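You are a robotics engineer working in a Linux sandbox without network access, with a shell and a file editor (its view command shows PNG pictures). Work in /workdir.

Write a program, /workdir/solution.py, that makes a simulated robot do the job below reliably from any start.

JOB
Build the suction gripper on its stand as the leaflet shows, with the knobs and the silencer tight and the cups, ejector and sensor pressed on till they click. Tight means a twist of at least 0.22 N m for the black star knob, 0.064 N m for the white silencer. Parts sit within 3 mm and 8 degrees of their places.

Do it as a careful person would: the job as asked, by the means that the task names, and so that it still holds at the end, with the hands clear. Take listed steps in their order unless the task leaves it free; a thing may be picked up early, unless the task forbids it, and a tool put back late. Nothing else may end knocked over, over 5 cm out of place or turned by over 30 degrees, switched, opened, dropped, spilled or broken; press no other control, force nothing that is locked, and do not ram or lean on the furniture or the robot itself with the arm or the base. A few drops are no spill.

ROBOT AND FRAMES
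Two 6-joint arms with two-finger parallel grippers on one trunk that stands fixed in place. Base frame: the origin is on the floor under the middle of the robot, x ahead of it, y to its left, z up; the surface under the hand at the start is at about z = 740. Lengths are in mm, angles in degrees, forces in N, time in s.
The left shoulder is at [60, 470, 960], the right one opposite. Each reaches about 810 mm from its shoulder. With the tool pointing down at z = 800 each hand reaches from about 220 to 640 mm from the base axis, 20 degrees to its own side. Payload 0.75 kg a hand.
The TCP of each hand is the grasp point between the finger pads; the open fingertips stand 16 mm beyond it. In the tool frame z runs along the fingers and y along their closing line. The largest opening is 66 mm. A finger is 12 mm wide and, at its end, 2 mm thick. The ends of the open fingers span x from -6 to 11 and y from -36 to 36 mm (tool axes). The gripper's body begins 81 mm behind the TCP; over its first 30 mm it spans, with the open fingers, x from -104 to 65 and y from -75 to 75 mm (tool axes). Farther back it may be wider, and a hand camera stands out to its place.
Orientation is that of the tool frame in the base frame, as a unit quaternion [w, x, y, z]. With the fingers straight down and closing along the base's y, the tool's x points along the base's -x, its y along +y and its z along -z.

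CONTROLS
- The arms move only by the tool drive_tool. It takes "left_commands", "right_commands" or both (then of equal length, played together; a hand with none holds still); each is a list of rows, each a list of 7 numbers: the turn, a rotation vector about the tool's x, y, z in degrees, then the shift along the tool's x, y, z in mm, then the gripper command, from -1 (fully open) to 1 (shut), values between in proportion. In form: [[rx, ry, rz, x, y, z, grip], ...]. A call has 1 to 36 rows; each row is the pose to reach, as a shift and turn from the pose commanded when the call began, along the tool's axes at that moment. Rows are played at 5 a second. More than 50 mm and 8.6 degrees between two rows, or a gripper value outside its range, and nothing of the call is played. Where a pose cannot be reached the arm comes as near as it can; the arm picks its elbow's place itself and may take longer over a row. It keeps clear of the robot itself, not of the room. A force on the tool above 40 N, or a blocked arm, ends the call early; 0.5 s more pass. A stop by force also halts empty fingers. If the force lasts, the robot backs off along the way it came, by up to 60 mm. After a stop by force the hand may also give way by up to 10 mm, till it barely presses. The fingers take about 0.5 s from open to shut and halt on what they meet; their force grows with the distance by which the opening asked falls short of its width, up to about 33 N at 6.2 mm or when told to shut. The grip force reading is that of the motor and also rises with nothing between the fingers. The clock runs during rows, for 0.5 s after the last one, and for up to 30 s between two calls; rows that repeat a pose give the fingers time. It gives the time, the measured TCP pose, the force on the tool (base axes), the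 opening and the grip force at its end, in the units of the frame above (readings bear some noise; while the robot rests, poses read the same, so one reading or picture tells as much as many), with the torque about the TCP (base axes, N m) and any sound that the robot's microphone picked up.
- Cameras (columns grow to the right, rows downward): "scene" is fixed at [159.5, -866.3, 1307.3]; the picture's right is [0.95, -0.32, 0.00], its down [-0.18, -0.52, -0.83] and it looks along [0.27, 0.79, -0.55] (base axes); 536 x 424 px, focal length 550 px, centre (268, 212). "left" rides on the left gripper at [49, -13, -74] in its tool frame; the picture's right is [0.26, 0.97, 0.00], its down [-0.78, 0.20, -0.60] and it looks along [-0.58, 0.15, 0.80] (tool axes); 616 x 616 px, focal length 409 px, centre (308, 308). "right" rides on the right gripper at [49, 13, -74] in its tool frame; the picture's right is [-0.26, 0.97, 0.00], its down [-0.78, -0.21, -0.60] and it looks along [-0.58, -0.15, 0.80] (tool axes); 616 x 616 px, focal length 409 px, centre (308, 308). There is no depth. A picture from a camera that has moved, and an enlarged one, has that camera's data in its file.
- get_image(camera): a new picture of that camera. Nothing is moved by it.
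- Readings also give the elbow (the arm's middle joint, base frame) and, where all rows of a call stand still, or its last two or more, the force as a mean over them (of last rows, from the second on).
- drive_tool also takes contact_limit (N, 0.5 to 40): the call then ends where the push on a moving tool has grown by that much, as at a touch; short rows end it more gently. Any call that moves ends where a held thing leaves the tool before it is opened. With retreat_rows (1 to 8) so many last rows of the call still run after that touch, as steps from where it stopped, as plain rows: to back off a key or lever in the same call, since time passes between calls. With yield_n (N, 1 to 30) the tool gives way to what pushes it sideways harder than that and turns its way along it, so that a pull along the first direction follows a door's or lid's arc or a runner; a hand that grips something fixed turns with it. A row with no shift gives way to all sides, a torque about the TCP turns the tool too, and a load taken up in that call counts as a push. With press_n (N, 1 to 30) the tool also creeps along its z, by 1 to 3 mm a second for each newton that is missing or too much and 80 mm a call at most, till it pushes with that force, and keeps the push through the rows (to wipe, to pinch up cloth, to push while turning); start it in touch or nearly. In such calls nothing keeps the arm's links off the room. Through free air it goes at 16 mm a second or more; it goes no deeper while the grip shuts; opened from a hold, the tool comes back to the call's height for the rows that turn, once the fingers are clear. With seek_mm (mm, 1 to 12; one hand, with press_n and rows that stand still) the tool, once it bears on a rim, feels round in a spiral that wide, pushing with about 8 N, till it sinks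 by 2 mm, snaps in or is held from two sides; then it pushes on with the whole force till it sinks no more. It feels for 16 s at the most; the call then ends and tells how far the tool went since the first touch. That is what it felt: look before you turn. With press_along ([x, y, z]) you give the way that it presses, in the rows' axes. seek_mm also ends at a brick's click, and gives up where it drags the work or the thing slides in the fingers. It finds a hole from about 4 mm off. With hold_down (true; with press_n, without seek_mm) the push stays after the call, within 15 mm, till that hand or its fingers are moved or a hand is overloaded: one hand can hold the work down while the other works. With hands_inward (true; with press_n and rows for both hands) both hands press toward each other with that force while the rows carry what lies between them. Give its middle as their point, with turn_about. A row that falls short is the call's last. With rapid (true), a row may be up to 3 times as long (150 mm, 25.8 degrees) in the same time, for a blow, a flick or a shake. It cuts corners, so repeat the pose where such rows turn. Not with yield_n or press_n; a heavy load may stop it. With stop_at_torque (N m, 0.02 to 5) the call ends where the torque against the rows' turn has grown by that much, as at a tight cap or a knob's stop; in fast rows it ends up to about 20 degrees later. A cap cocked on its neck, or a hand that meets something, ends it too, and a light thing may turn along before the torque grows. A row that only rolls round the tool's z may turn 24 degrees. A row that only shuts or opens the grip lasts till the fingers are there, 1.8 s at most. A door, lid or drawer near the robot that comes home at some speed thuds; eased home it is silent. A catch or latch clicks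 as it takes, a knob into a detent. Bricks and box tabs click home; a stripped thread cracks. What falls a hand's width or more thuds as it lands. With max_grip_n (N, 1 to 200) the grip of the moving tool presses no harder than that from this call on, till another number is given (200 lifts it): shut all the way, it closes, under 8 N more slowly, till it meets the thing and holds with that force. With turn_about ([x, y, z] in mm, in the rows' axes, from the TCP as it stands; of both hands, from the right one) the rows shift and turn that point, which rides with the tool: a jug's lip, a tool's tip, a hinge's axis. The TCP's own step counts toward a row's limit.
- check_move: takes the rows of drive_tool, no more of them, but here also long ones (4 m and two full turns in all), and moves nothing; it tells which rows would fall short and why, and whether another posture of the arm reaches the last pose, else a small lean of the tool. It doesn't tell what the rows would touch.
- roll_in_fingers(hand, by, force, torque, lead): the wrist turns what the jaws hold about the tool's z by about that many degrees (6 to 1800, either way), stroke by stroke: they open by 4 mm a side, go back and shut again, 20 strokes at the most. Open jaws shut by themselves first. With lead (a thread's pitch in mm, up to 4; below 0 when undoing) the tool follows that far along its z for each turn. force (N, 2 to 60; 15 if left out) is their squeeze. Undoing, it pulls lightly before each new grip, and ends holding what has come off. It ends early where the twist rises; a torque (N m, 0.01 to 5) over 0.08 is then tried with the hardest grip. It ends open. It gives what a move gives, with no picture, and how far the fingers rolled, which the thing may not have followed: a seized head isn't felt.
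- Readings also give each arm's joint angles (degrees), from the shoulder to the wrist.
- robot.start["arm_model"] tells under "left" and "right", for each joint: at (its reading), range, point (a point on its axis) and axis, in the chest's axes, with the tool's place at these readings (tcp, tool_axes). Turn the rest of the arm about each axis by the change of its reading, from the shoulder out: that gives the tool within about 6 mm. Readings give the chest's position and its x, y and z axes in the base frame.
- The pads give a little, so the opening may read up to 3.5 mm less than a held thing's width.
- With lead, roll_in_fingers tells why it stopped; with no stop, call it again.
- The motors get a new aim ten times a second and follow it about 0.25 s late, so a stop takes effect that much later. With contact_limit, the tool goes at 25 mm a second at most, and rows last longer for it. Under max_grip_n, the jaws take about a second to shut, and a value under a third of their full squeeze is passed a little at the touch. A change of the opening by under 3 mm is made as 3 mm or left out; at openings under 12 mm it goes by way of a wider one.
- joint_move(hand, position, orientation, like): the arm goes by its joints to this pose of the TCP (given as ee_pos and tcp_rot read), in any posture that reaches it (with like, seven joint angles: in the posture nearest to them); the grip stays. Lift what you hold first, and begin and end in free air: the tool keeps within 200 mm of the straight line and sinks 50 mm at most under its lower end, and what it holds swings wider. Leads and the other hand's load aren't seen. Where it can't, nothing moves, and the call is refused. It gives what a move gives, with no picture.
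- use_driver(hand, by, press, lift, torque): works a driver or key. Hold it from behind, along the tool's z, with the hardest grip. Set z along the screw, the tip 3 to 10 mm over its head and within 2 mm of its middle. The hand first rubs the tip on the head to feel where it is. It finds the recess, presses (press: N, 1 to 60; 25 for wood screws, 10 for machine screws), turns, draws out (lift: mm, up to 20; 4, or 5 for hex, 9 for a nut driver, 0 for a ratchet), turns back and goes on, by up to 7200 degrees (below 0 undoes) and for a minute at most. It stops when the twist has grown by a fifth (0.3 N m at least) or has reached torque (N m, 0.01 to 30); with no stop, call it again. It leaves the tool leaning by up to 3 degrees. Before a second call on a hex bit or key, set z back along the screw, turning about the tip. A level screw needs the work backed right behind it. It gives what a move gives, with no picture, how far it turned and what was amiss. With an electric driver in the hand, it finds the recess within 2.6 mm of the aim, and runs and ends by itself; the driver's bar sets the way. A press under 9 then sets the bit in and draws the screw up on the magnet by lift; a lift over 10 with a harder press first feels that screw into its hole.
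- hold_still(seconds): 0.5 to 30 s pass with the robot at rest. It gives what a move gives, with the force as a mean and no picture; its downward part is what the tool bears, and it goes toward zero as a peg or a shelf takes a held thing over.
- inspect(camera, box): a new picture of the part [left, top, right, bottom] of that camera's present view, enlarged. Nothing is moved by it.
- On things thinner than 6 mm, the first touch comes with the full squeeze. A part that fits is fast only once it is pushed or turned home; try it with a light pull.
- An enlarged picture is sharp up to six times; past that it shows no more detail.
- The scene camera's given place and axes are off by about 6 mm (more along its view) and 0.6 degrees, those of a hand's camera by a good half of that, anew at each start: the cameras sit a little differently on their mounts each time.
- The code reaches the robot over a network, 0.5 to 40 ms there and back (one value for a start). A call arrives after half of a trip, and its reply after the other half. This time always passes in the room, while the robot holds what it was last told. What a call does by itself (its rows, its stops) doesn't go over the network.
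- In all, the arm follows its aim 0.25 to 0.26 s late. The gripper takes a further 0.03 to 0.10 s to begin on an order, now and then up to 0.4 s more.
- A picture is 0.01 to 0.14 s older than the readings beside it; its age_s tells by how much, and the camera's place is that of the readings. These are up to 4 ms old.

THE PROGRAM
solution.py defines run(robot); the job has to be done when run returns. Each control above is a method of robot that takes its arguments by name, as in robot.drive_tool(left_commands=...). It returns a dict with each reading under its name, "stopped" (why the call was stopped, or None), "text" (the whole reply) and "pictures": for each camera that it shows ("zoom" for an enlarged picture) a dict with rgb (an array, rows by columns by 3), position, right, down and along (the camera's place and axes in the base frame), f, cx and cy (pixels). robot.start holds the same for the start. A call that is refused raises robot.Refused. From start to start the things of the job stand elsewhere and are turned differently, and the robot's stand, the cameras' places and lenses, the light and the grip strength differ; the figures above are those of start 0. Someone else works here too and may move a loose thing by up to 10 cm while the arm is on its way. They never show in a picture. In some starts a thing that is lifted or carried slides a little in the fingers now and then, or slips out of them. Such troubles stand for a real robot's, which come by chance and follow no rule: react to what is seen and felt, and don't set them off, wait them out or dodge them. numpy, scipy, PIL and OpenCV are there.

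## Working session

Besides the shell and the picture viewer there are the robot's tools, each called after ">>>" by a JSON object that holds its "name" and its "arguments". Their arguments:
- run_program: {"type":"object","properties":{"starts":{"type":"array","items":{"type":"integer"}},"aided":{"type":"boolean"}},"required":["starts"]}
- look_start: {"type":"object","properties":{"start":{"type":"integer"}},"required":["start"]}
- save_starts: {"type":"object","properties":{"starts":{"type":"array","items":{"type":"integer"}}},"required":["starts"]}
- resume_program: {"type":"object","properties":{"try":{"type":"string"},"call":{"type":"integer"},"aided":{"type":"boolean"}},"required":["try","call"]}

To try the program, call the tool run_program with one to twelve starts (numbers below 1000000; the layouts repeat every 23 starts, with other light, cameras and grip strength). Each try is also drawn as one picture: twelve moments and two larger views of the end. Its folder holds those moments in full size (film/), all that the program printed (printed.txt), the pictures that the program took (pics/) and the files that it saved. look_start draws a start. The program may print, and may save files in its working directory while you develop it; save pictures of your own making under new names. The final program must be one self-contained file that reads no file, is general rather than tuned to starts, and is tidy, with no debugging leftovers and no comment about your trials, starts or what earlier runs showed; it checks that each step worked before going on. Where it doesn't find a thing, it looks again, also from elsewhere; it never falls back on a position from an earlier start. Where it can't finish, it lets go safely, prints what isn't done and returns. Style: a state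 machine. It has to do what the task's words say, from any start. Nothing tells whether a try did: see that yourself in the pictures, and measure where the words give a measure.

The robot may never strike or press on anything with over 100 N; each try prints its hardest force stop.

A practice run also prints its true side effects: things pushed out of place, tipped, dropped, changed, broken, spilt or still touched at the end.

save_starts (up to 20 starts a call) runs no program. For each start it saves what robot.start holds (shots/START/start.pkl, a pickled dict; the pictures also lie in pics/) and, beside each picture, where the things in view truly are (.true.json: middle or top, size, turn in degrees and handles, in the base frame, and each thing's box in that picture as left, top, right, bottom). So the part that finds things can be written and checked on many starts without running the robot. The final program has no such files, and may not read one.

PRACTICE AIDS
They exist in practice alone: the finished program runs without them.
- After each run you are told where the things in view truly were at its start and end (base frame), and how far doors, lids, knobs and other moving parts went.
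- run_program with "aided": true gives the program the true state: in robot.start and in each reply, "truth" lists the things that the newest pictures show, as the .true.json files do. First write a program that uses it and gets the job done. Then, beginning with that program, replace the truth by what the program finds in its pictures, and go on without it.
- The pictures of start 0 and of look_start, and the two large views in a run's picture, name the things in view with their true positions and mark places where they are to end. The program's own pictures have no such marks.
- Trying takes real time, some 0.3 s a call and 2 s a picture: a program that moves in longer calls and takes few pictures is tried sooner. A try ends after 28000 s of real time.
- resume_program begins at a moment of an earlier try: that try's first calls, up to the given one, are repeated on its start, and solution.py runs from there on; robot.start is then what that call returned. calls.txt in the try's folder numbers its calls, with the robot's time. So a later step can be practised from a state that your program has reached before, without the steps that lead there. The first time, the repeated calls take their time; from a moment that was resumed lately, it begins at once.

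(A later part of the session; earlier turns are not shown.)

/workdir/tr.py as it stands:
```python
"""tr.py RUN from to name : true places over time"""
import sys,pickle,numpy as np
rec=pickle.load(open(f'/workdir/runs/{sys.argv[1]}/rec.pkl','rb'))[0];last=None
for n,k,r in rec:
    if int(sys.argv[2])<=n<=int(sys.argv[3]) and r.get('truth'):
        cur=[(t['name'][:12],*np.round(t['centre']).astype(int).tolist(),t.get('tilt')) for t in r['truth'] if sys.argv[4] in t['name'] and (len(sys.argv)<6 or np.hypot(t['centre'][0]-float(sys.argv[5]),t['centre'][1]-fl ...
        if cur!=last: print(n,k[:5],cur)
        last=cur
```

```bash
cd /workdir; cat seg.sh; for s in "16 528 545" "17 578 594" "19 556 590" ; do set -- $s; echo "== $1"; ./seg.sh 045_start$1 $2 $3 170 | grep -v "sup \|drift\|base \["; done
```

```text
#!/bin/bash
# seg.sh RUN first last
f=$(ls -d /workdir/runs/$1* | head -1)/log.txt
awk -v a=$2 -v b=$3 '/^  [0-9]+ /{n=$1} n>=a && n<=b' $f | grep -v ' pic ' | sed 's/ sd \[.*//; s/  */ /g; s/ drive//; s/ \(left_co\|right_c\)=/ /; s/; the commanded.*//; s/, /,/g; s/ [0-9]*s / /' | cut -c1-${4:-190}
== 16
 528 l 9 p[398.6,0.2,843.8] F[3.1,-5.6,5.6] M[0.01,0.08,0.1] w16.4 g23.1 
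 529 l 9 p[397.7,2.0,843.2] F[-0.7,0.6,4.8] M[-0.03,-0.18,0.08] w16.4 g22.8 
 530 l 1 p[397.7,2.0,843.2] F[-1.27,0.47,5.83] M[0.04,-0.16,0.13] w16.4 g23.1 
 bite 569 0.13 [ 1.8 -0.5 29.4] -0.30
 531 l 2 p[397.9,2.9,841.0] F[-2.07,2.7,2.56] M[-0.11,-0.03,0.05] w32.5 g0.1 
 532 l 4 p[397.4,2.9,841.5] F[-6.1,9.5,-2.2] M[-0.05,-0.12,0.06] w32.5 g0.1 
 533 l 9 p[397.1,2.4,841.7] F[-7.2,10.1,-0.5] M[-0.09,0.0,-0.11] w32.5 g0.0 
 534 l 9 p[397.2,2.9,840.1] F[-4.6,6.0,-2.0] M[-0.14,-0.02,-0.12] w32.5 g0.1 
 535 l 1 p[397.1,3.2,840.8] F[-3.76,5.83,-1.96] M[-0.04,0.08,-0.11] w32.5 g0.1 
 regrip miss [-2. 2.1 -3.5]
 536 l 4 p[398.4,1.6,841.3] F[3.02,-5.09,-2.05] M[0.05,0.09,0.04] w32.5 g0.1 
 settled miss [-0.7 0.5 -3. ]
 537 l 4 p[398.0,2.2,841.5] F[-1.14,1.26,-3.89] M[-0.1,0.0,0.01] w32.5 g0.1 
 settled miss [-1.1 1.1 -2.8]
 538 l 4 p[399.0,1.2,843.1] F[7.99,-12.23,-2.53] M[0.08,0.09,0.0] w32.5 g0.1 
 settled miss [-0.1 0.1 -1.2]
 539 l 3 p[398.2,1.6,842.8] F[-4.8,6.0,-1.9] M[-0.13,-0.03,0.03] w32.5 g0.1 
 540 l 2 max_gri=25 p[397.9,2.6,842.9] F[-5.01,6.92,-0.32] M[0.23,0.01,0.04] w16.8 g23.6 
 gripped [ 2.2 -0.6 29.1]
 541 l 9 p[399.1,0.7,844.1] F[2.4,-5.4,2.9] M[0.09,0.07,0.11] w16.8 g23.5 heard: pop
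 542 l 9 p[397.9,1.8,843.5] F[-1.3,0.1,1.7] M[0.05,0.03,0.09] w16.8 g23.1 
 543 l 1 p[397.9,1.8,843.5] F[-2.55,2.72,1.98] M[0.0,-0.06,0.12] w16.8 g23.8 
 bite 226 0.12 [ 1.5 -0.4 29.7] -0.48
 544 l 2 p[397.9,1.8,843.4] F[-4.9,5.72,0.8] M[-0.04,-0.14,0.11] w31.8 g0.1 
 545 l 4 p[398.1,0.8,843.5] F[8.0,-10.4,-1.9] M[0.08,0.11,-0.08] w31.8 g0.0 
== 17
 578 l 2 p[449.6,11.1,829.6] F[0.24,0.13,1.89] M[-0.09,-0.03,0.09] w31.7 g0.0 
 579 l 5 p[452.0,9.9,837.8] F[15.2,-17.2,-1.1] M[0.03,0.11,0.04] w31.7 g0.1 
 580 l 12 p[449.0,5.9,846.3] F[-12.3,17.1,-0.7] M[-0.09,0.01,-0.12] w31.7 g0.2 
 regrip miss [0.3 0.3 2.6]
 581 l 4 p[448.9,5.7,847.1] F[-8.39,11.33,-0.84] M[-0.04,0.07,-0.01] w31.7 g0.0 
 settled miss [0.2 0.1 3.4]
 582 l 4 p[448.3,5.7,841.2] F[11.9,-15.26,-0.35] M[0.14,0.02,0.0] w31.7 g0.1 
 settled miss [-0.4 0.1 -2.5]
 583 l 3 p[446.9,6.4,838.8] F[-2.3,3.6,0.5] M[-0.05,-0.08,-0.04] w31.7 g0.1 
 584 l 2 max_gri=25 p[446.3,5.5,838.6] F[1.25,-1.14,1.24] M[0.19,0.06,0.03] w16.9 g24.4 
 gripped [-0.1 -0.2 25.6]
 585 l 12 p[451.1,10.3,837.4] F[-4.9,5.9,4.9] M[0.02,-0.16,0.11] w16.9 g23.9 
 bite 523 0.09 [-0.2 0.4 25.6] -0.21
 586 l 2 p[449.8,9.9,834.2] F[-1.27,1.9,2.78] M[0.07,-0.04,0.11] w31.9 g0.0 
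 587 l 5 p[451.4,11.3,833.3] F[0.0,1.9,-3.5] M[-0.09,0.01,0.05] w31.9 g0.1 
 588 l 12 p[448.6,6.7,844.1] F[-11.5,17.1,-0.1] M[-0.07,-0.01,-0.11] w31.9 g0.0 
 regrip miss [-0.1 1.1 0.4]
 589 l 3 p[446.9,6.8,839.1] F[9.1,-10.9,1.0] M[0.16,0.03,-0.03] w31.9 g0.0 
 590 l 2 max_gri=25 p[446.2,5.8,839.6] F[3.08,-4.36,0.99] M[0.12,0.24,-0.03] w16.7 g21.5 heard: pop
 gripped [ 0.2 -0.6 26.6]
 591 l 12 p[451.6,10.2,838.6] F[-10.9,13.5,2.8] M[-0.04,-0.29,0.11] w16.7 g21.2 
 bite 400 0.07 [-0.2 -0.2 26.8] -0.23
 592 l 2 p[450.4,9.9,834.9] F[-1.15,1.11,2.84] M[0.12,0.0,0.06] w31.7 g0.1 
 593 l 5 p[451.9,9.7,837.1] F[7.9,-8.0,-1.5] M[0.0,0.06,0.02] w31.7 g0.1 
 594 l 12 p[449.3,6.1,843.3] F[-12.5,16.3,-0.7] M[-0.11,0.03,-0.12] w31.7 g0.0 
 regrip miss [ 0.6 0.5 -0.4]
== 19
 556 l 4 p[401.7,307.5,846.3] F[-1.22,-0.35,2.17] M[0.02,-0.1,0.06] w32.5 g0.1 
 settled miss [ 0.8 -0.8 1.1]
 557 l 3 p[401.0,307.7,846.4] F[-0.4,0.3,2.1] M[-0.07,-0.07,0.0] w32.5 g0.1 
 558 l 2 max_gri=25 p[400.6,307.6,846.2] F[-0.64,-0.2,2.94] M[0.05,0.22,-0.03] w16.6 g23.1 
 gripped [-0.3 -0.9 31.5]
 559 l 9 p[399.4,308.0,845.8] F[-4.6,0.7,3.2] M[-0.01,-0.16,0.13] w16.6 g23.0 
 560 l 9 p[400.3,307.7,845.1] F[1.6,-1.4,4.6] M[0.21,0.08,0.1] w16.6 g23.2 
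 561 l 1 p[400.4,307.7,845.1] F[2.56,-3.11,4.78] M[0.2,0.06,0.09] w16.6 g23.1 
 bite 557 0.09 [ 0.4 -0.8 30.4] 0.28
 562 l 2 p[399.5,308.7,844.2] F[0.12,-1.35,2.73] M[-0.03,-0.09,0.1] w31.5 g0.1 
 563 l 2 p[398.9,309.2,844.3] F[-4.5,2.1,-0.6] M[-0.06,-0.07,-0.08] w31.5 g0.0 
 564 l 9 p[399.6,308.3,844.4] F[-2.7,0.8,-0.4] M[-0.05,-0.06,-0.13] w31.5 g0.1 
 565 l 9 p[400.1,308.1,844.6] F[1.7,-1.6,-0.7] M[0.02,0.07,-0.06] w31.5 g0.0 
 566 l 1 p[400.2,308.3,844.7] F[0.17,-0.45,-0.78] M[0.01,0.1,-0.13] w31.5 g0.0 
 regrip miss [-0.7 -0.1 -0.5]
 567 l 3 p[400.0,308.6,844.6] F[-2.5,0.4,1.5] M[-0.02,-0.11,0.05] w31.5 g0.2 
 568 l 2 max_gri=25 p[399.1,308.4,844.4] F[-2.93,1.04,1.63] M[-0.14,-0.05,-0.02] w16.8 g22.6 
 gripped [ 1.8 -1.2 29.7]
 569 l 9 p[400.1,308.6,844.1] F[0.8,-1.7,4.6] M[0.07,0.16,0.15] w16.8 g22.2 heard: pop
 570 l 9 p[399.7,308.5,843.8] F[2.5,-2.2,3.6] M[0.04,0.09,0.19] w16.8 g22.0 
 571 l 1 p[399.6,308.6,843.7] F[2.46,-2.39,3.36] M[0.05,0.11,0.18] w16.8 g22.8 
 bite 214 0.18 [ 1.5 -0.1 29. ] 0.07
 572 l 2 p[399.6,308.8,843.8] F[1.53,-1.22,1.92] M[-0.01,-0.08,0.11] w31.7 g0.1 heard: snap
 573 l 2 p[398.8,309.1,843.8] F[-2.8,0.7,-3.0] M[0.0,-0.1,0.03] w31.7 g0.0 
 574 l 9 p[400.2,309.3,843.9] F[0.6,-0.8,-0.6] M[0.01,0.08,-0.07] w31.7 g0.1 
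 575 l 9 p[400.8,309.4,843.9] F[1.9,-0.4,-1.3] M[-0.01,-0.08,-0.09] w31.7 g0.2 
 576 l 1 p[400.7,309.5,843.9] F[1.3,-0.49,-1.27] M[0.0,-0.07,-0.09] w31.7 g0.0 
 regrip miss [-0.2 1.1 -1.3]
 577 l 3 p[400.2,309.6,844.0] F[-1.3,-1.0,1.6] M[0.03,-0.09,0.11] w31.7 g0.1 
 578 l 2 max_gri=25 p[399.8,308.6,843.9] F[0.53,-1.37,2.54] M[-0.02,0.12,0.05] w16.6 g23.2 
 gripped [ 1.3 -0.5 29.2]
 579 l 6 p[400.2,308.8,843.6] F[0.1,-1.5,1.3] M[0.14,0.04,0.13] w16.6 g23.5 
 bite 126 0.13 [-0. -1. 28.9] 0.11
 580 l 4 p[400.3,308.7,843.6] F[-4.1,0.2,1.2] M[0.01,-0.13,0.13] w16.6 g24.0 
 bite 108 0.13 [-0.4 -0.7 28.9] 0.29
 581 l 4 p[400.3,308.6,843.6] F[0.1,-2.0,0.3] M[0.12,0.01,0.14] w16.6 g23.4 
 bite 90 0.14 [-0.6 -0.5 28.9] 0.20
 582 l 4 p[400.3,308.4,843.5] F[1.5,-1.9,0.1] M[-0.14,0.09,0.18] w16.6 g23.6 
 bite 72 0.18 [-0.7 -0.2 28.8] -0.36
 583 l 4 p[400.3,308.3,843.5] F[-0.1,-1.7,-0.3] M[0.12,-0.03,0.1] w16.6 g24.0 
 bite 54 0.10 [-0.7 0.2 28.8] 0.01
 584 l 4 p[399.8,308.8,843.5] F[3.6,-2.9,5.2] M[0.08,0.23,0.19] w16.6 g23.4 heard: pop
 bite 36 0.19 [-1.4 0.2 28.8] -0.27
 585 l 4 p[399.8,308.7,843.4] F[3.7,-2.6,4.0] M[0.12,0.15,0.22] w16.6 g23.0 
 bite 18 0.22 [-1.2 0.7 28.7] -0.60
 586 l 2 p[398.5,309.7,842.7] F[2.21,-1.75,1.89] M[0.05,-0.13,0.09] w31.5 g0.1 heard: snap
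 587 l 3 p[400.1,308.3,844.2] F[-5.7,3.1,-1.0] M[0.0,-0.11,-0.13] w31.5 g0.2 
 588 l 2 p[401.9,308.3,844.6] F[-3.7,0.6,0.4] M[0.12,0.08,-0.16] w31.5 g0.0 
 regrip miss [-1.3 0.9 -0.6]
 589 l 4 p[401.8,308.3,845.1] F[-4.52,2.99,-1.04] M[-0.01,-0.11,-0.14] w31.5 g0.1 
 settled miss [-1.4 0.9 -0.1]
 590 l 4 p[402.1,308.1,845.2] F[-5.12,2.7,0.18] M[0.06,0.06,-0.08] w31.5 g0.0 
 settled miss [-1.1 0.7 0. ]
```

```bash
cd /workdir; for s in "16 582 616" "17 636 674" ; do set -- $s; echo "== $1"; ./seg.sh 045_start$1 $2 $3 170 | grep -v "sup \|drift"; done; python3 tr.py 045_start17 520 691 ejector | tail -12;  python3 tr.py 045_start17 520 691 silencer | tail -12
```

```text
== 16
 582 l 3 p[399.0,-0.4,841.9] F[4.0,-7.0,0.3] M[0.19,-0.01,0.07] w16.8 g22.2 
 583 l 2 p[399.1,-1.1,842.0] F[4.34,-7.01,-0.42] M[0.17,0.0,0.05] w26.6 g0.0 
 584 l 7 p[399.2,-1.0,872.3] F[1.42,-2.26,-4.14] M[-0.08,-0.05,0.0] w26.6 g0.0 
verify silencer @584
 base [ 0. -0. -0.3 1.2 -0.3 0. ]
 VERIFY [-0.2 0.5 0.1 0.3 -0. 0.9]
straddle silencer @585
 586 l 30 p[395.2,-0.7,883.2] F[7.71,-11.6,-1.43] M[0.04,-0.06,0.11] w39.5 g0.1 
 base [0. 0. 0.2 0. 0.5 0.1]
 588 l 9 p[391.1,-0.9,875.2] F[0.43,0.3,2.93] M[0.13,0.01,-0.11] w39.5 g0.0 
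thumb silencer @588
 589 l 6 p[390.3,-0.2,853.0] F[1.27,-0.85,3.1] M[0.09,0.07,-0.05] w39.5 g0.0 
 590 l 2 p[390.3,-0.1,852.7] F[0.64,-0.59,2.76] M[0.1,0.11,-0.07] w39.5 g0.0 
 591 l 10 p[391.9,0.9,848.4] F[0.15,0.28,2.81] M[0.18,0.02,-0.05] w39.5 g0.0 
 592 l 10 p[391.3,-2.3,849.2] F[1.69,-1.98,3.23] M[0.14,-0.01,0.01] w39.5 g0.1 
 593 l 10 p[393.3,0.9,848.6] F[0.81,-0.24,2.87] M[0.16,0.05,-0.1] w39.5 g0.0 
 594 l 10 p[393.3,-0.0,847.5] F[1.22,-0.65,3.14] M[-0.03,-0.08,-0.12] w39.5 g0.1 
 595 l 10 p[391.4,-0.9,848.6] F[0.94,-0.4,3.25] M[0.12,-0.04,-0.09] w39.5 g0.1 
 596 l 7 p[391.1,-1.0,836.4] F[1.03,-1.55,3.27] M[0.13,0.02,-0.09] w39.5 g0.0 
 597 l 8 p[389.8,-0.3,832.3] F[2.17,-3.24,8.7] M[0.06,-0.05,-0.07] w39.5 g0.0 
 598 l 8 p[389.1,0.0,831.7] F[5.12,-7.96,15.63] M[0.18,0.13,0.05] w39.5 g0.3 
 599 l 8 p[388.2,-0.0,831.4] F[-3.09,6.15,18.27] M[-0.04,-0.02,0.05] w39.5 g0.4 
 600 l 8 p[388.4,0.3,831.2] F[3.58,-3.49,25.26] M[0.33,0.07,0.0] w39.5 g0.0 
 601 l 8 p[388.7,0.4,831.1] F[0.01,2.92,28.98] M[0.22,-0.04,0.05] w39.5 g0.0 
 602 l 3 p[390.0,0.7,832.8] F[-2.5,1.1,-0.1] M[-0.14,-0.03,0.04] w39.5 g0.0 
 PRINT silencer,thumb: the part does not click
recover silencer @602
thumb silencer @602
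 603 l 6 p[389.2,2.0,850.1] F[-0.19,0.01,-5.46] M[-0.09,-0.13,0.08] w39.5 g0.0 
 604 l 2 p[389.2,2.0,850.5] F[-0.43,0.43,-4.88] M[-0.11,-0.07,0.09] w39.5 g0.1 
 605 l 9 p[391.4,1.9,847.5] F[0.82,-0.41,3.09] M[0.18,-0.04,-0.12] w39.5 g0.1 
 606 l 10 p[392.1,-1.1,846.3] F[-1.47,3.5,2.08] M[-0.05,-0.12,-0.14] w39.5 g0.0 
 607 l 10 p[392.8,-0.6,849.5] F[0.53,0.16,2.89] M[0.13,0.01,-0.07] w39.5 g0.1 
 608 l 7 p[393.1,-1.7,837.9] F[1.15,-2.13,3.3] M[0.14,0.08,-0.1] w39.5 g0.0 
 609 l 3 p[392.3,-1.0,834.6] F[1.5,-1.58,2.77] M[0.06,0.06,-0.06] w39.5 g0.1 
 610 l 8 p[392.0,-0.3,832.6] F[4.94,-7.28,10.82] M[0.24,0.05,0.08] w39.5 g0.3 
 611 l 8 p[391.1,-0.3,832.1] F[0.48,1.71,13.06] M[-0.06,-0.05,-0.15] w39.5 g0.0 
 612 l 8 p[391.1,-0.1,831.6] F[4.15,-4.52,20.28] M[0.14,0.15,0.03] w39.5 g0.1 
 613 l 8 p[392.0,-0.0,831.0] F[5.71,-5.21,25.8] M[0.54,0.14,-0.09] w39.2 g0.1 heard: snap
 614 l 3 p[392.2,0.1,832.0] F[-4.3,6.5,-1.0] M[-0.12,0.02,-0.01] w39.5 g0.0 
 615 l 5 p[391.8,-0.0,845.2] F[0.84,-1.52,-4.52] M[-0.18,-0.01,0.04] w39.5 g0.1 
release silencer @615
 616 l 3 p[391.7,-0.3,845.4] F[6.0,-9.8,-0.1] M[0.12,-0.03,0.02] w39.5 g0.0 
== 17
 636 l 3 p[449.5,6.2,844.5] F[3.5,-5.2,-1.9] M[-0.05,-0.17,0.12] w16.7 g21.5 
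 637 l 2 p[448.7,6.9,844.3] F[2.12,-3.3,-2.18] M[0.0,-0.12,0.07] w26.8 g0.1 
 638 l 7 p[449.2,5.4,874.0] F[-0.77,0.62,-4.87] M[-0.05,-0.04,0.0] w26.8 g0.1 
verify silencer @638
 base [ 0. 0. -0.2 -0.5 -0.4 0.1]
 VERIFY [-0.5 0.5 -0.2 -0.1 0.1 -0.2]
straddle silencer @639
 640 l 33 p[440.7,5.6,882.6] F[6.42,-9.14,-2.09] M[-0.06,0.07,0.07] w39.7 g0.0 
 base [-0. 0. -0.2 -0.4 0.1 0.1]
 642 l 8 p[440.1,4.4,873.7] F[2.07,-2.26,3.3] M[0.05,0.09,0.0] w39.7 g0.0 
thumb silencer @642
 643 l 7 p[440.9,3.9,849.2] F[2.02,-2.25,3.29] M[0.07,0.1,-0.04] w39.7 g0.0 
 644 l 2 p[440.8,4.0,848.9] F[1.71,-1.85,3.11] M[0.07,0.13,0.02] w39.7 g0.1 
 645 l 9 p[440.5,4.9,845.4] F[2.06,-1.99,3.23] M[0.09,0.11,-0.05] w39.7 g0.2 
 646 l 7 p[440.5,5.1,832.9] F[1.68,-1.78,3.17] M[0.12,0.08,0.01] w39.7 g0.2 
 647 l 8 p[439.5,6.1,830.1] F[3.13,-2.25,10.11] M[0.2,-0.09,0.08] w39.7 g0.0 
 648 l 8 p[438.7,6.9,829.4] F[3.52,-1.77,15.84] M[0.35,-0.14,0.0] w39.7 g0.1 
 649 l 8 p[438.6,7.4,829.5] F[5.67,-2.16,22.84] M[0.64,-0.15,-0.12] w39.5 g0.1 
 650 l 8 p[438.8,7.4,829.7] F[11.42,-8.4,30.06] M[0.83,-0.22,-0.17] w39.3 g0.2 
 651 l 8 p[438.9,7.9,829.8] F[5.63,2.6,34.85] M[0.57,-0.43,-0.26] w39.0 g0.1 
 652 l 3 p[440.3,8.5,831.3] F[-2.9,5.0,1.1] M[-0.07,-0.07,0.07] w39.7 g0.1 
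 PRINT silencer,thumb: the part does not click
recover silencer @652
thumb silencer @652
 653 l 5 p[437.7,9.2,846.7] F[0.28,-0.38,-4.87] M[-0.06,-0.08,0.04] w39.7 g0.0 
 654 l 2 p[437.8,9.1,847.1] F[0.6,-1.19,-4.69] M[-0.06,-0.08,0.05] w39.7 g0.1 
 655 l 9 p[439.8,6.5,844.2] F[1.44,-1.22,3.01] M[0.02,0.06,-0.05] w39.7 g0.2 
 656 l 10 p[439.4,4.3,844.5] F[2.09,-2.33,2.96] M[0.08,0.06,0.01] w39.7 g0.1 
 657 l 6 p[438.6,5.1,832.4] F[-0.82,1.78,2.62] M[0.07,0.08,-0.08] w39.7 g0.1 
 658 l 8 p[438.1,5.5,830.2] F[-2.42,6.71,8.36] M[-0.02,-0.19,-0.23] w39.7 g0.4 
 659 l 8 p[437.6,5.9,829.3] F[4.71,-4.0,16.13] M[0.4,-0.12,0.01] w39.7 g0.3 
 660 l 8 p[437.3,6.4,829.4] F[6.1,-3.57,21.47] M[0.61,-0.17,-0.19] w39.3 g0.0 
 661 l 8 p[436.9,6.5,829.6] F[8.44,-4.1,28.49] M[0.56,-0.38,-0.3] w39.3 g0.0 
 662 l 8 p[436.0,6.9,829.8] F[6.82,-0.59,34.73] M[0.64,-0.44,-0.22] w39.3 g0.2 
 663 l 3 p[436.6,7.4,831.2] F[-1.4,1.5,0.4] M[0.12,0.08,0.09] w39.7 g0.1 
 PRINT silencer,thumb: the part does not click
recover silencer @663
thumb silencer @663
 664 l 5 p[436.4,5.8,848.6] F[0.54,-1.63,-4.13] M[-0.04,-0.06,0.08] w39.7 g0.2 
 665 l 2 p[436.5,5.7,849.0] F[-0.23,-0.23,-4.35] M[0.0,-0.05,0.03] w39.7 g0.1 
 666 l 9 p[440.3,4.7,845.5] F[0.75,-0.28,2.52] M[-0.05,-0.07,0.04] w39.7 g0.2 
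 667 l 7 p[440.5,5.1,833.6] F[2.05,-1.99,2.85] M[0.07,0.12,-0.04] w39.7 g0.0 
 668 l 3 p[440.4,4.9,832.3] F[1.66,-1.96,3.55] M[0.06,0.11,0.02] w39.7 g0.0 
 669 l 8 p[439.4,6.2,830.2] F[-2.1,6.87,8.28] M[-0.07,-0.22,-0.18] w39.7 g0.4 
 670 l 8 p[439.2,6.7,829.5] F[-0.18,5.14,15.51] M[0.19,-0.23,-0.26] w39.7 g0.4 
 671 l 8 p[439.1,7.1,829.6] F[2.56,2.74,21.59] M[0.29,-0.33,-0.21] w39.3 g0.0 
 672 l 8 p[439.6,7.5,829.8] F[9.63,-4.8,29.24] M[0.55,-0.33,-0.21] w39.1 g0.1 
 673 l 8 p[441.1,8.3,831.1] F[15.67,-11.1,35.46] M[0.07,-0.01,0.01] w39.7 g0.0 stopped in row 7 (left hand): the force on the tool passed its limit at 40 N (the readings 
 674 l 3 p[440.7,8.6,831.5] F[-4.7,5.5,-2.4] M[-0.03,-0.09,-0.08] w39.5 g0.0 
 PRINT silencer,thumb: the part does not click
recover silencer @674
thumb silencer @674
664 drive [('grey vacuum ', 449, 9, 809, 0)]
669 drive [('grey vacuum ', 448, 9, 809, 2)]
670 drive [('grey vacuum ', 448, 9, 808, 4)]
671 drive [('grey vacuum ', 447, 9, 809, 6)]
673 drive [('grey vacuum ', 448, 10, 810, 4)]
675 drive [('grey vacuum ', 449, 9, 809, 0)]
681 drive [('grey vacuum ', 449, 9, 809, 1)]
682 drive [('grey vacuum ', 448, 9, 809, 5)]
683 drive [('grey vacuum ', 447, 9, 809, 6)]
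684 drive [('grey vacuum ', 447, 9, 809, 9)]
685 drive [('grey vacuum ', 446, 9, 809, 10)]
686 drive [('grey vacuum ', 449, 9, 809, 0)]
520 get_i []
```

```bash
cd /workdir; python3 dev/vn.py 045_start17 s=420 637r 640r 2>&1 | tail -2; grep -n " pic " runs/045_start17/log.txt | tail -5; grep -n "move " runs/045_start17/log.txt | tail -3
```

```text
                                  ~~~~~~~~~~~~~~~~~~~~~~~~~^^^
ValueError: 637 is not in list
1061:  546 pic l
1077:  551 pic l
1086:  553 pic l
1224:  639 pic l
1233:  641 pic l
952:      move left lean 90 w 18 [32.0, 32.0] pad [ 2.5  0.  11.5] cost 14.06 seated False at [457.6 506.3 750.9]
989:      move left lean 52 w 18 [32.0, 32.0] pad [ 2.5  0.  11.5] cost 10.14 seated False at [565.8 514.6 749.9]
1025:      move left lean -8 w 18 [32.0, 26.0] pad [0.  0.  6.5] cost 5.17 seated True at [409.5 410.3 757.7]
```

```bash
cd /workdir; for r in 038 039; do echo == $r; grep -v "sup \|drift\| pic " runs/${r}_start1/log.txt | sed 's/  */ /g; s/ drive//' | cut -c1-150 | head -40; python3 tr.py ${r}_start1 0 2000 ejector | tail -8; done; echo; ./seg.sh 037_start1 633 657 150 | grep -v "sup \|drift"; python3 tr.py 037_start1 535 670 ejector | tail -20
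```

```text
== 038
 661 1345s l left_co=8 p[448.3, 59.7, 859.8] F[-1.18, 1.47, 2.56] M[0.1, 0.04, -0.07] w26.1 g0.0 
 662 1346s l left_co=5 p[448.5, 59.7, 848.1] F[1.12, -1.47, 2.97] M[0.1, 0.05, 0.02] w26.1 g0.0 
 663 1347s l left_co=3 p[448.3, 59.8, 846.4] F[1.01, -1.02, 3.19] M[0.11, 0.06, 0.03] w26.1 g0.2 
 664 1348s l left_co=3 p[448.3, 60.5, 848.6] F[-7.6, 7.5, -2.2] M[-0.09, -0.03, 0.0] w26.1 g0.1 
 665 1350s l left_co=2 max_gri=25 p[449.4, 59.1, 849.6] F[3.62, -3.94, 1.68] M[0.15, 0.18, 0.02] w16.5 g22.5 
 PRINT grip None [9.6, -9.7, 3.2] [([449.0, 58.0, 808.0], 0)] 848.00
 666 1351s l left_co=4 p[449.7, 59.1, 851.7] F[3.79, -3.51, -3.3] M[0.05, 0.13, 0.01] w16.5 g22.4 
 PRINT up None [2.7, -3.1, -2.1] [([450.0, 59.0, 810.0], 0)] 850.10
 667 1352s l left_co=4 p[449.8, 59.1, 851.9] F[10.88, -12.03, -2.76] M[0.11, 0.18, 0.02] w16.5 g22.2 
 PRINT up None [10.9, -11.9, -2.3] [([450.0, 59.0, 810.0], 1)] 850.30
 668 1354s l left_co=4 p[449.8, 59.1, 852.2] F[8.21, -8.62, -3.59] M[-0.02, 0.02, 0.02] w16.5 g22.3 
 PRINT up None [8.0, -9.0, -3.2] [([450.0, 59.0, 810.0], 1)] 850.60
 669 1355s l left_co=4 p[449.7, 59.5, 853.0] F[4.48, -4.24, -4.65] M[-0.08, -0.08, -0.02] w16.5 g22.3 
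 PRINT up None [4.1, -3.4, -5.4] [([449.0, 59.0, 811.0], 1)] 851.40
 670 1357s l left_co=8 p[450.0, 59.5, 850.3] F[7.14, -7.1, 9.5] M[0.29, 0.08, 0.03] w16.5 g22.4 
 PRINT down None [6.2, -7.0, 9.5] [([450.0, 59.0, 809.0], 0)] 848.70
 671 1359s l left_co=8 p[449.9, 59.6, 850.2] F[-3.82, 3.5, 12.45] M[-0.05, -0.13, -0.02] w16.5 g22.6 
 672 1360s l left_co=3 p[449.9, 59.6, 850.5] F[6.4, -7.1, 0.0] M[0.07, 0.09, 0.03] w16.5 g22.4 
 PRINT push7 None [6.4, -7.1, 0.0] [([450.0, 59.0, 809.0], 0)] 848.90
 673 1363s l left_co=8 p[449.6, 60.0, 850.2] F[-4.19, 3.53, 8.51] M[-0.11, -0.1, 0.01] w16.5 g22.8 
 674 1364s l left_co=3 p[449.2, 60.2, 850.1] F[-3.5, 2.8, -2.4] M[-0.16, -0.03, 0.01] w16.5 g22.1 
 PRINT push13 None [-3.5, 2.8, -2.4] [([449.0, 59.0, 809.0], 0)] 848.60
 675 1366s l left_co=8 p[449.4, 60.2, 849.4] F[2.69, -3.3, 14.17] M[0.13, 0.04, 0.01] w16.5 g22.4 
 676 1367s l left_co=3 p[448.8, 60.4, 850.9] F[-6.5, 6.0, -3.3] M[-0.19, -0.09, 0.01] w16.5 g21.9 
 PRINT push19 None [-6.5, 6.0, -3.3] [([449.0, 59.0, 810.0], 1)] 849.40
 677 1369s l left_co=8 p[449.2, 60.3, 848.7] F[5.84, -6.4, 21.56] M[0.1, 0.04, 0.05] w16.8 g22.6 
 678 1370s l left_co=3 p[449.2, 60.1, 849.7] F[-2.6, 1.0, -0.7] M[-0.07, 0.04, 0.01] w16.8 g23.2 
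 PRINT push26 None [-2.6, 1.0, -0.7] [([449.0, 59.0, 809.0], 0)] 848.20
 679 1372s l left_co=8 p[448.4, 60.6, 846.1] F[4.67, -5.76, 23.6] M[0.11, 0.08, 0.0] w16.8 g23.3 
 680 1374s l left_co=3 p[448.1, 60.8, 847.2] F[0.0, -1.0, -0.8] M[-0.02, 0.09, -0.01] w16.8 g23.0 
 PRINT push31 None [0.0, -1.0, -0.8] [([449.0, 60.0, 809.0], 1)] 845.70
 681 1375s l left_co=4 p[449.1, 60.1, 851.0] F[-1.5, 1.64, -4.87] M[-0.15, -0.02, 0.03] w16.8 g22.4 
 PRINT up None [-1.9, 2.1, -3.9] [([450.0, 59.0, 813.0], 2)] 849.50
 682 1376s l left_co=4 p[448.7, 60.0, 851.3] F[-0.93, 0.76, -4.49] M[-0.1, -0.04, 0.01] w16.8 g23.2 
 PRINT up None [-0.8, 0.6, -4.4] [([450.0, 59.0, 814.0], 2)] 849.80
 683 1378s l left_co=4 p[448.8, 60.0, 851.7] F[0.89, -2.1, -4.72] M[-0.13, -0.03, 0.02] w16.8 g22.9 
 PRINT up None [0.5, -0.5, -4.4] [([450.0, 59.0, 814.0], 2)] 850.20
 684 1379s l left_co=4 p[448.6, 60.6, 852.7] F[-0.42, 0.19, -4.89] M[-0.07, -0.02, 0.0] w16.8 g22.9 
 PRINT up None [-0.3, -0.7, -5.3] [([450.0, 59.0, 815.0], 1)] 851.20
 685 1381s l left_co=8 p[448.1, 60.6, 847.0] F[0.8, -1.62, 4.31] M[0.21, 0.14, 0.02] w16.8 g22.9 
684 drive [('grey vacuum ', 450, 59, 815, 1)]
685 drive [('grey vacuum ', 449, 59, 809, 2)]
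686 drive [('grey vacuum ', 449, 59, 809, 0)]
691 drive [('grey vacuum ', 449, 59, 810, 0)]
692 drive [('grey vacuum ', 449, 59, 808, 1)]
693 drive [('grey vacuum ', 449, 59, 809, 0)]
694 drive [('grey vacuum ', 449, 60, 808, 1)]
695 drive [('grey vacuum ', 449, 59, 809, 1)]
== 039
 PRINT [449. 58.1 789.5] [448.4 59. 815.7]
 661 1345s l left_co=8 p[451.6, 57.0, 914.7] F[-3.94, 3.23, -3.61] M[-0.05, -0.1, 0.07] w26.1 g0.0 
 662 1346s l left_co=2 p[452.3, 56.5, 915.0] F[4.22, -4.83, -1.18] M[0.01, -0.07, 0.01] w38.0 g0.0 
 663 1350s l left_co=16 p[450.8, 59.9, 888.3] F[12.37, -12.16, 0.28] M[0.0, 0.07, -0.08] w38.0 g0.0 
 664 1352s l left_co=9 p[449.0, 57.8, 878.3] F[1.64, -0.88, 3.08] M[0.1, 0.02, -0.1] w38.0 g0.1 
 665 1354s l left_co=10 p[450.6, 59.1, 879.1] F[1.65, -0.67, 3.2] M[0.09, 0.01, -0.11] w38.0 g0.1 
 666 1358s l left_co=16 p[450.2, 60.0, 836.7] F[-0.64, 1.1, 2.52] M[-0.1, -0.06, -0.04] w38.0 g0.1 
 PRINT touch None [-4.7, 4.8, 1.3] [([449.0, 59.0, 807.0], 90.0, 0)] 835.10 38.00
 667 1360s l left_co=8 p[449.5, 61.3, 832.7] F[0.49, -0.25, 7.17] M[-0.02, 0.03, -0.04] w38.0 g0.0 
 668 1362s l left_co=3 p[448.8, 61.8, 836.0] F[-9.0, 8.5, 0.1] M[-0.1, -0.04, 0.01] w38.0 g0.1 
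 PRINT push7 None [-9.0, 8.5, 0.1] [([449.0, 59.0, 807.0], 90.0, 0)] 834.40 38.00
 669 1364s l left_co=8 p[449.2, 61.6, 832.8] F[-3.39, 3.05, 9.48] M[-0.2, -0.17, 0.05] w38.0 g0.2 
 670 1365s l left_co=3 p[448.7, 62.3, 835.1] F[-7.8, 7.8, -0.7] M[-0.07, -0.07, 0.01] w38.0 g0.1 
 PRINT push13 None [-7.8, 7.8, -0.7] [([449.0, 59.0, 807.0], 90.0, 0)] 833.50 38.00
 671 1367s l left_co=8 p[449.3, 62.1, 832.7] F[0.85, -1.14, 15.66] M[-0.26, -0.12, 0.05] w37.7 g0.1 
 672 1368s l left_co=3 p[448.3, 62.8, 833.3] F[-4.1, 4.3, -1.2] M[-0.12, -0.06, 0.02] w38.0 g0.0 
 PRINT push19 None [-4.1, 4.3, -1.2] [([449.0, 59.0, 807.0], 90.0, 0)] 831.70 38.00
 673 1370s l left_co=8 p[449.7, 62.1, 832.7] F[4.66, -5.05, 22.48] M[-0.25, 0.03, 0.0] w37.7 g0.0 heard: snap
 674 1371s l left_co=3 p[448.6, 62.8, 833.4] F[-7.4, 6.1, -2.0] M[-0.09, -0.09, 0.05] w38.0 g0.2 
 PRINT push26 None [-7.4, 6.1, -2.0] [([449.0, 59.0, 808.0], 90.0, 0)] 831.80 38.00
 675 1374s l left_co=8 p[449.4, 63.1, 832.7] F[0.37, -0.94, 26.93] M[-0.48, -0.12, -0.03] w37.7 g0.0 
 676 1375s l left_co=3 p[448.7, 63.6, 833.2] F[-3.6, 2.8, -0.7] M[-0.14, -0.02, -0.01] w38.0 g0.5 
 PRINT push31 None [-3.6, 2.8, -0.7] [([449.0, 59.0, 808.0], 90.0, 0)] 831.70 38.00
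 677 1376s l left_co=4 p[448.9, 63.5, 841.2] F[1.11, -1.17, -4.51] M[-0.12, -0.03, 0.0] w38.0 g0.2 
 PRINT off None [1.4, -1.3, -4.2] [([449.0, 59.0, 808.0], 90.0, 0)] 839.70 38.00
 679 1377s l left_co=2 p[449.5, 63.0, 842.1] F[0.61, -0.35, -4.58] M[-0.09, -0.07, 0.03] w66.1 g0.1 
 680 1379s l left_co=6 p[448.8, 63.5, 823.1] F[0.79, -1.3, 2.63] M[0.12, 0.04, 0.09] w66.1 g0.1 
 681 1380s l left_co=3 p[447.9, 64.4, 822.6] F[-4.1, 2.1, -1.8] M[-0.1, -0.04, 0.03] w66.1 g0.1 
 682 1381s l left_co=2 max_gri=200 p[447.1, 60.1, 824.7] F[0.11, -1.96, -0.4] M[-0.03, -0.08, 0.15] w55.1 g33.0 heard: pop
 PRINT grip pop [1.7, -4.5, -1.4] [([449.0, 60.0, 809.0], 89.0, 1)] 823.10 55.10
 683 1383s l left_co=8 p[447.2, 60.1, 824.2] F[6.33, -8.52, 5.22] M[0.14, 0.12, 0.13] w55.1 g32.7 
 684 1384s l left_co=3 p[447.2, 60.0, 826.6] F[-8.7, 8.1, -1.4] M[-0.1, -0.11, -0.01] w55.1 g32.6 
 PRINT push7 None [-8.7, 8.1, -1.4] [([449.0, 60.0, 811.0], 89.0, 1)] 825.00 55.10
 685 1387s l left_co=8 p[447.1, 60.0, 823.9] F[-2.21, 1.71, 13.26] M[-0.06, 0.0, 0.0] w55.1 g32.8 
 686 1388s l left_co=3 p[447.2, 59.9, 825.1] F[-6.7, 7.4, -2.2] M[-0.19, -0.14, 0.04] w55.1 g32.6 
 PRINT push19 None [-6.7, 7.4, -2.2] [([449.0, 59.0, 810.0], 89.0, 1)] 823.50 55.10
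 687 1389s l left_co=5 p[448.3, 59.0, 829.5] F[5.1, -5.05, -3.71] M[0.04, 0.1, 0.0] w55.1 g32.9 
 PRINT up None [7.3, -7.7, -3.5] [([450.0, 58.0, 814.0], 89.0, 1)] 828.00 55.10
 688 1391s l left_co=5 p[448.0, 59.3, 830.0] F[6.11, -6.36, -4.36] M[-0.02, 0.05, 0.03] w55.1 g33.0 
 PRINT up None [6.4, -7.3, -4.5] [([450.0, 59.0, 815.0], 89.0, 1)] 828.50 55.10
693 drive [('grey vacuum ', 449, 59, 810, 1)]
694 drive [('grey vacuum ', 449, 59, 809, 1)]
695 drive [('grey vacuum ', 449, 59, 810, 1)]
696 drive [('grey vacuum ', 449, 59, 808, 1)]
697 drive [('grey vacuum ', 449, 59, 810, 1)]
698 drive [('grey vacuum ', 449, 59, 808, 1)]
699 drive [('grey vacuum ', 449, 59, 809, 1)]
700 drive [('grey vacuum ', 449, 59, 808, 0)]

 633 l 4 p[451.0,56.9,850.1] F[0.0,-0.9,-0.3] M[0.06,0.04,0.34] w16.5 g32.9 
 bite -162 0.34 [ 3.3 -0.3 32.8] -0.82
thumb silencer @633
 634 l 2 p[451.0,56.9,849.7] F[5.5,-6.6,1.36] M[0.1,0.07,0.09] w26.4 g0.1 
 635 l 8 p[450.6,58.5,880.6] F[0.72,-0.88,-4.89] M[-0.07,-0.09,0.02] w26.4 g0.0 
 636 l 2 p[451.0,58.1,882.6] F[-0.13,0.12,-4.26] M[-0.1,-0.04,-0.04] w0.0 g22.6 
 637 l 12 p[452.4,58.3,877.9] F[1.5,-0.87,2.94] M[0.1,0.0,-0.13] w0.0 g22.4 
 638 l 10 p[451.7,57.3,879.2] F[-0.76,1.04,2.19] M[-0.02,-0.1,-0.08] w0.0 g23.0 
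 639 l 6 p[452.2,57.0,870.3] F[1.12,-0.99,3.09] M[0.12,0.07,0.02] w0.0 g22.7 
 640 l 3 p[452.1,56.9,868.4] F[1.22,-1.3,3.25] M[0.12,0.04,-0.01] w0.0 g22.8 
 641 l 8 p[452.2,56.8,867.9] F[2.33,-2.68,11.03] M[0.18,0.04,-0.02] w0.0 g23.1 
 642 l 8 p[452.2,56.9,867.7] F[4.55,-4.9,16.7] M[0.21,0.04,0.02] w0.0 g22.5 
 643 l 8 p[452.9,57.3,867.3] F[6.2,-6.06,22.91] M[0.2,0.11,-0.03] w0.0 g22.6 
 644 l 8 p[452.2,57.2,866.5] F[-2.62,1.98,25.98] M[0.13,0.04,0.0] w0.0 g22.7 
 645 l 8 p[452.1,57.3,866.5] F[-6.85,6.47,28.92] M[-0.04,-0.15,-0.02] w0.0 g22.7 
 646 l 3 p[452.0,56.5,866.8] F[11.2,-12.3,1.8] M[0.16,0.04,0.09] w0.0 g22.6 
 PRINT silencer,thumb: the part does not click
recover silencer @646
thumb silencer @646
 647 l 5 p[452.1,56.7,887.1] F[0.64,-0.28,-4.62] M[-0.09,-0.02,0.0] w0.0 g22.7 
 648 l 2 p[452.3,56.7,887.5] F[0.12,-0.29,-4.41] M[-0.14,-0.05,0.01] w0.0 g22.2 
 649 l 9 p[452.5,56.7,881.5] F[1.3,-1.01,3.04] M[0.11,0.04,-0.1] w0.0 g22.4 
 650 l 7 p[451.9,57.0,867.8] F[2.43,-1.97,3.04] M[0.1,0.02,0.02] w0.0 g22.0 
 651 l 8 p[452.2,57.2,866.5] F[5.64,-5.12,12.49] M[0.14,0.13,-0.04] w0.0 g22.9 
 652 l 8 p[452.2,57.3,866.4] F[-5.15,5.38,14.54] M[-0.02,-0.12,0.0] w0.0 g23.2 
 653 l 8 p[452.2,57.3,866.3] F[-6.43,6.77,19.28] M[-0.06,-0.09,-0.06] w0.0 g22.7 
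 654 l 8 p[452.4,57.3,866.1] F[1.96,-2.05,28.67] M[0.19,0.13,-0.07] w0.0 g22.5 
 655 l 8 p[452.4,57.3,866.1] F[3.84,-3.92,33.61] M[0.3,0.06,-0.02] w0.0 g22.6 
 656 l 3 p[453.0,57.0,867.0] F[8.6,-8.9,3.2] M[0.17,0.08,-0.01] w0.0 g22.9 
 657 l 5 p[452.1,57.4,879.0] F[1.52,-1.87,-4.64] M[-0.08,-0.07,0.01] w0.0 g23.0 
release silencer @657
589 drive [('grey vacuum ', 449, 59, 812, 1)]
590 drive [('grey vacuum ', 449, 59, 810, 0)]
591 drive [('grey vacuum ', 450, 59, 809, 0)]
601 drive [('grey vacuum ', 449, 59, 809, 0)]
608 drive [('grey vacuum ', 450, 58, 809, 0)]
609 drive [('grey vacuum ', 449, 59, 809, 0)]
614 drive [('grey vacuum ', 450, 59, 809, 0)]
619 drive [('grey vacuum ', 450, 58, 809, 0)]
621 drive [('grey vacuum ', 449, 59, 809, 0)]
625 drive [('grey vacuum ', 449, 59, 810, 0)]
626 drive [('grey vacuum ', 449, 59, 809, 0)]
632 drive [('grey vacuum ', 450, 59, 809, 0)]
633 drive [('grey vacuum ', 449, 59, 809, 1)]
634 drive [('grey vacuum ', 449, 59, 809, 0)]
643 drive [('grey vacuum ', 449, 59, 808, 1)]
644 drive [('grey vacuum ', 449, 59, 807, 0)]
646 drive [('grey vacuum ', 449, 59, 808, 0)]
647 drive [('grey vacuum ', 449, 59, 807, 0)]
656 drive [('grey vacuum ', 449, 59, 808, 1)]
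657 drive [('grey vacuum ', 449, 59, 807, 0)]
```

```bash
cd /workdir; ./seg.sh 045_start19 925 970 150 | grep -v "sup \|drift"; python3 tr.py 045_start19 925 996 cup 334 391 30 | tail -20;  python3 tr.py 045_start19 925 996 cup 466 391 30 | tail -5; ./seg.sh 045_start24 622 631 150 | grep -v "sup \|drift"
```

```text
 moved [ 0. -0. 0.5 0. -0. -0. ]
grasp left near cup @925
 move left lean -4 w 30 [44.0,38.0] pad [2.5 0. 6.5] cost 0.14 seated True at [554. 217.4 754.2]
 926 l 17 p[558.2,217.9,798.9] F[1.62,-1.62,2.66] M[0.07,0.1,0.06] w43.9 g0.1 
 moved [-0. -0.1 0.2 0.1 0.2 -0. ]
 928 l 9 p[558.5,219.0,789.0] F[1.87,-0.38,2.88] M[0.1,0.06,-0.1] w43.9 g0.0 
 929 l 10 p[557.8,216.1,789.9] F[2.46,-0.42,2.57] M[0.07,0.09,-0.09] w43.9 g0.0 
 930 l 7 p[557.6,215.9,768.6] F[2.08,-0.8,2.78] M[0.08,0.09,-0.1] w43.9 g0.0 
 931 l 2 max_gri=200 p[557.6,215.2,768.5] F[2.15,-0.66,5.4] M[0.09,0.15,0.01] w17.4 g33.3 
 closed 17.40 [ 0.2 0. -0. -0.4 -1.1 -0.4]
 932 l 7 p[560.0,214.9,800.4] F[9.91,-4.4,-4.09] M[-0.07,-0.06,-0.08] w17.4 g33.0 
align left near cup @932
 933 l 28 p[336.9,390.2,887.7] F[0.87,-1.11,3.33] M[-0.01,0.09,0.0] w26.0 g32.8 
 in hand [-0.1 -0.2 0. 0.2 0.1 -0.2]
 base [ 0. -0.1 -0.2 -1.4 1.5 0.1]
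 OFFSET [-0.2 0.1 24.2] [-0.1 -0.3 -0. ]
 935 l 9 p[336.9,387.8,884.6] F[1.24,0.8,3.3] M[0.04,0.12,-0.12] w26.2 g32.7 
 936 l 9 p[337.1,390.6,880.9] F[0.98,0.89,3.35] M[0.05,0.08,-0.04] w26.2 g33.2 
 in hand [-0.1 0.1 0. 0.2 0.1 -0.4]
 base [ 0. -0.1 -0.1 -1.3 1.6 0.1]
 OFFSET [-0.3 0.7 17.1] [0. 0.5 0. ]
insert left near cup @937
 938 l 6 p[337.3,390.3,869.9] F[1.08,-0.17,3.26] M[0.04,0.13,0.03] w26.2 g32.9 
 in hand [-0.1 -0. -0. 0.2 0.1 -0.3]
 base [ 0. -0.1 -0.1 -1.4 1.2 0.1]
 OFFSET [-0.3 0.3 6.4] [-0.1 0.4 0. ]
 940 l 4 p[337.5,390.1,866.0] F[-2.4,1.19,10.2] M[0.01,0.18,0.01] w26.2 g32.8 
 941 l 3 p[337.0,390.2,864.6] F[-2.25,1.14,15.95] M[-0.02,0.26,-0.02] w26.2 g33.5 heard: snap
 insert miss [-0.3 0.4 1.1]
press left near cup @941
 942 l 8 p[336.8,390.3,864.4] F[-4.41,1.02,20.86] M[0.06,0.18,0.04] w26.2 g33.4 
 943 l 8 p[336.8,390.3,864.4] F[-5.94,1.59,21.83] M[-0.07,-0.02,0.05] w26.2 g33.2 
 944 l 8 p[336.9,390.3,864.3] F[-5.52,1.37,30.08] M[-0.03,0.01,0.09] w26.2 g32.4 
 945 l 3 p[336.7,390.2,864.7] F[1.2,-1.1,-1.9] M[-0.05,-0.2,0.08] w26.2 g33.9 
thumb left near cup @945
 946 l 2 p[336.2,390.2,864.8] F[1.07,-1.72,-2.2] M[0.0,-0.1,0.08] w38.2 g0.0 
 947 l 8 p[338.4,390.2,899.2] F[-0.89,-0.79,-5.23] M[-0.01,-0.11,0.08] w38.2 g0.1 
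 948 l 2 p[339.2,391.6,900.4] F[0.84,0.13,-4.12] M[-0.03,0.05,-0.05] w0.0 g23.8 
 949 l 8 p[337.1,390.4,895.7] F[1.2,1.09,3.5] M[0.08,0.09,-0.15] w0.0 g23.3 
 950 l 7 p[337.8,389.6,882.4] F[1.05,-0.68,3.56] M[0.06,0.13,-0.04] w0.0 g24.1 
 951 l 8 p[337.4,389.7,882.0] F[1.65,-1.69,8.57] M[0.04,0.08,0.1] w0.0 g24.1 
 952 l 8 p[337.4,389.9,881.6] F[4.29,-2.78,15.03] M[0.03,0.18,0.14] w0.0 g23.7 
 953 l 8 p[337.5,390.0,881.5] F[4.68,-1.46,21.74] M[-0.02,0.29,-0.02] w0.0 g23.7 
 954 l 8 p[337.4,389.9,881.5] F[-1.14,-0.49,23.54] M[-0.05,-0.04,0.1] w0.0 g24.2 
 955 l 8 p[337.4,390.0,881.4] F[3.67,-0.84,29.84] M[-0.03,0.37,0.03] w0.0 g24.2 
 956 l 3 p[337.5,389.9,882.1] F[-0.7,-1.9,-1.8] M[0.01,-0.07,0.11] w0.0 g23.6 
 PRINT left near cup,thumb: the part does not click
recover left near cup @956
thumb left near cup @956
 957 l 5 p[338.7,391.1,900.2] F[-0.5,-0.99,-5.17] M[0.02,-0.1,0.05] w0.0 g23.4 
 958 l 2 p[338.9,391.1,900.4] F[-0.51,-0.85,-4.69] M[0.01,-0.1,0.08] w0.0 g24.1 
 959 l 8 p[339.1,391.4,893.7] F[1.32,0.84,3.13] M[0.06,0.11,-0.13] w0.0 g23.7 
 960 l 9 p[338.7,389.2,895.1] F[1.35,0.09,3.35] M[0.07,0.05,-0.06] w0.0 g23.7 
 961 l 9 p[336.4,390.2,893.6] F[1.11,1.23,3.27] M[0.1,0.09,-0.14] w0.0 g23.8 
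 962 l 9 p[338.4,389.9,894.9] F[1.26,0.93,3.24] M[0.04,0.11,-0.11] w0.0 g23.8 
 963 l 7 p[337.7,389.7,882.4] F[1.06,0.59,4.72] M[0.05,0.15,-0.1] w0.0 g24.0 
 964 l 8 p[337.4,389.8,882.0] F[-0.2,0.22,11.09] M[0.05,0.16,0.03] w0.0 g24.1 
 965 l 8 p[337.4,389.9,881.9] F[1.94,-0.62,15.6] M[0.06,0.17,0.07] w0.0 g24.3 
 966 l 8 p[337.4,390.0,881.9] F[0.92,-1.14,18.49] M[-0.03,-0.01,0.08] w0.0 g24.0 
 967 l 8 p[337.2,390.0,881.6] F[3.21,-1.42,24.58] M[-0.05,-0.05,0.1] w0.0 g23.9 
 968 l 8 p[337.2,390.0,881.5] F[3.52,-0.7,29.47] M[-0.05,0.35,0.03] w0.0 g23.7 
 969 l 3 p[337.4,389.9,882.1] F[1.2,-0.7,0.7] M[0.05,0.05,0.09] w0.0 g23.4 
 PRINT left near cup,thumb: the part does not click
recover left near cup @969
thumb left near cup @969
 970 l 5 p[337.1,390.5,899.2] F[-0.54,-0.1,-5.11] M[-0.01,-0.1,0.04] w0.0 g24.0 
925 get_i []
933 drive [('blue suction', 334, 391, 874, 0)]
935 drive [('blue suction', 334, 388, 871, 1)]
936 drive [('blue suction', 334, 391, 867, 1)]
938 drive [('blue suction', 334, 391, 856, 1)]
940 drive [('blue suction', 334, 391, 852, 1)]
941 drive [('blue suction', 334, 391, 851, 1)]
944 drive [('blue suction', 334, 391, 851, 0)]
967 drive [('blue suction', 333, 391, 851, 0)]
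969 drive [('blue suction', 334, 391, 851, 0)]
981 drive [('blue suction', 333, 391, 851, 0)]
982 drive [('blue suction', 334, 391, 851, 0)]
989 drive [('blue suction', 333, 391, 851, 0)]
992 drive [('blue suction', 334, 391, 851, 0)]
925 get_i [('blue suction', 466, 391, 851, 0)]
968 drive [('blue suction', 465, 391, 851, 0)]
969 drive [('blue suction', 466, 391, 851, 0)]
991 drive [('blue suction', 465, 391, 851, 0)]
992 drive [('blue suction', 466, 391, 851, 0)]
 622 l 4 p[451.0,59.6,850.5] F[-1.81,2.21,2.22] M[0.12,0.06,0.04] w32.4 g0.0 
 settled miss [1.4 0.1 3.1]
 623 l 4 p[451.6,59.2,850.2] F[0.91,-0.98,2.63] M[0.13,0.03,0.0] w32.4 g0.0 
 settled miss [ 2. -0.3 2.8]
 624 l 4 p[449.1,61.1,843.6] F[-9.82,9.76,0.43] M[-0.01,-0.1,0.02] w32.4 g0.0 
 settled miss [-0.5 1.6 -3.8]
 625 l 4 p[452.4,58.7,844.2] F[5.7,-5.79,-1.5] M[0.03,0.11,-0.05] w32.4 g0.1 
 settled miss [ 2.8 -0.8 -3.2]
 626 l 3 p[452.3,58.8,842.0] F[6.0,-7.3,0.5] M[0.13,0.02,0.1] w32.4 g0.0 
 627 l 2 max_gri=25 p[450.4,57.9,841.2] F[1.66,-2.97,0.33] M[-0.19,0.0,0.09] w16.8 g22.6 
 gripped [-1.9 -0.2 24.3]
 628 l 9 p[447.9,61.1,840.9] F[-2.1,1.1,-0.9] M[0.01,-0.15,0.08] w16.8 g22.9 
 629 l 9 p[450.4,59.8,842.1] F[1.2,-2.6,0.7] M[-0.14,-0.15,0.1] w16.8 g22.0 heard: pop
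 630 l 1 p[450.3,59.8,842.2] F[-1.33,0.15,0.58] M[-0.17,-0.16,0.16] w16.8 g22.5 
 bite 564 0.16 [-0.4 0.7 25.3] -0.45
 631 l 2 p[450.3,60.8,841.1] F[2.96,-3.72,0.65] M[-0.06,0.01,0.09] w31.9 g0.0 
```

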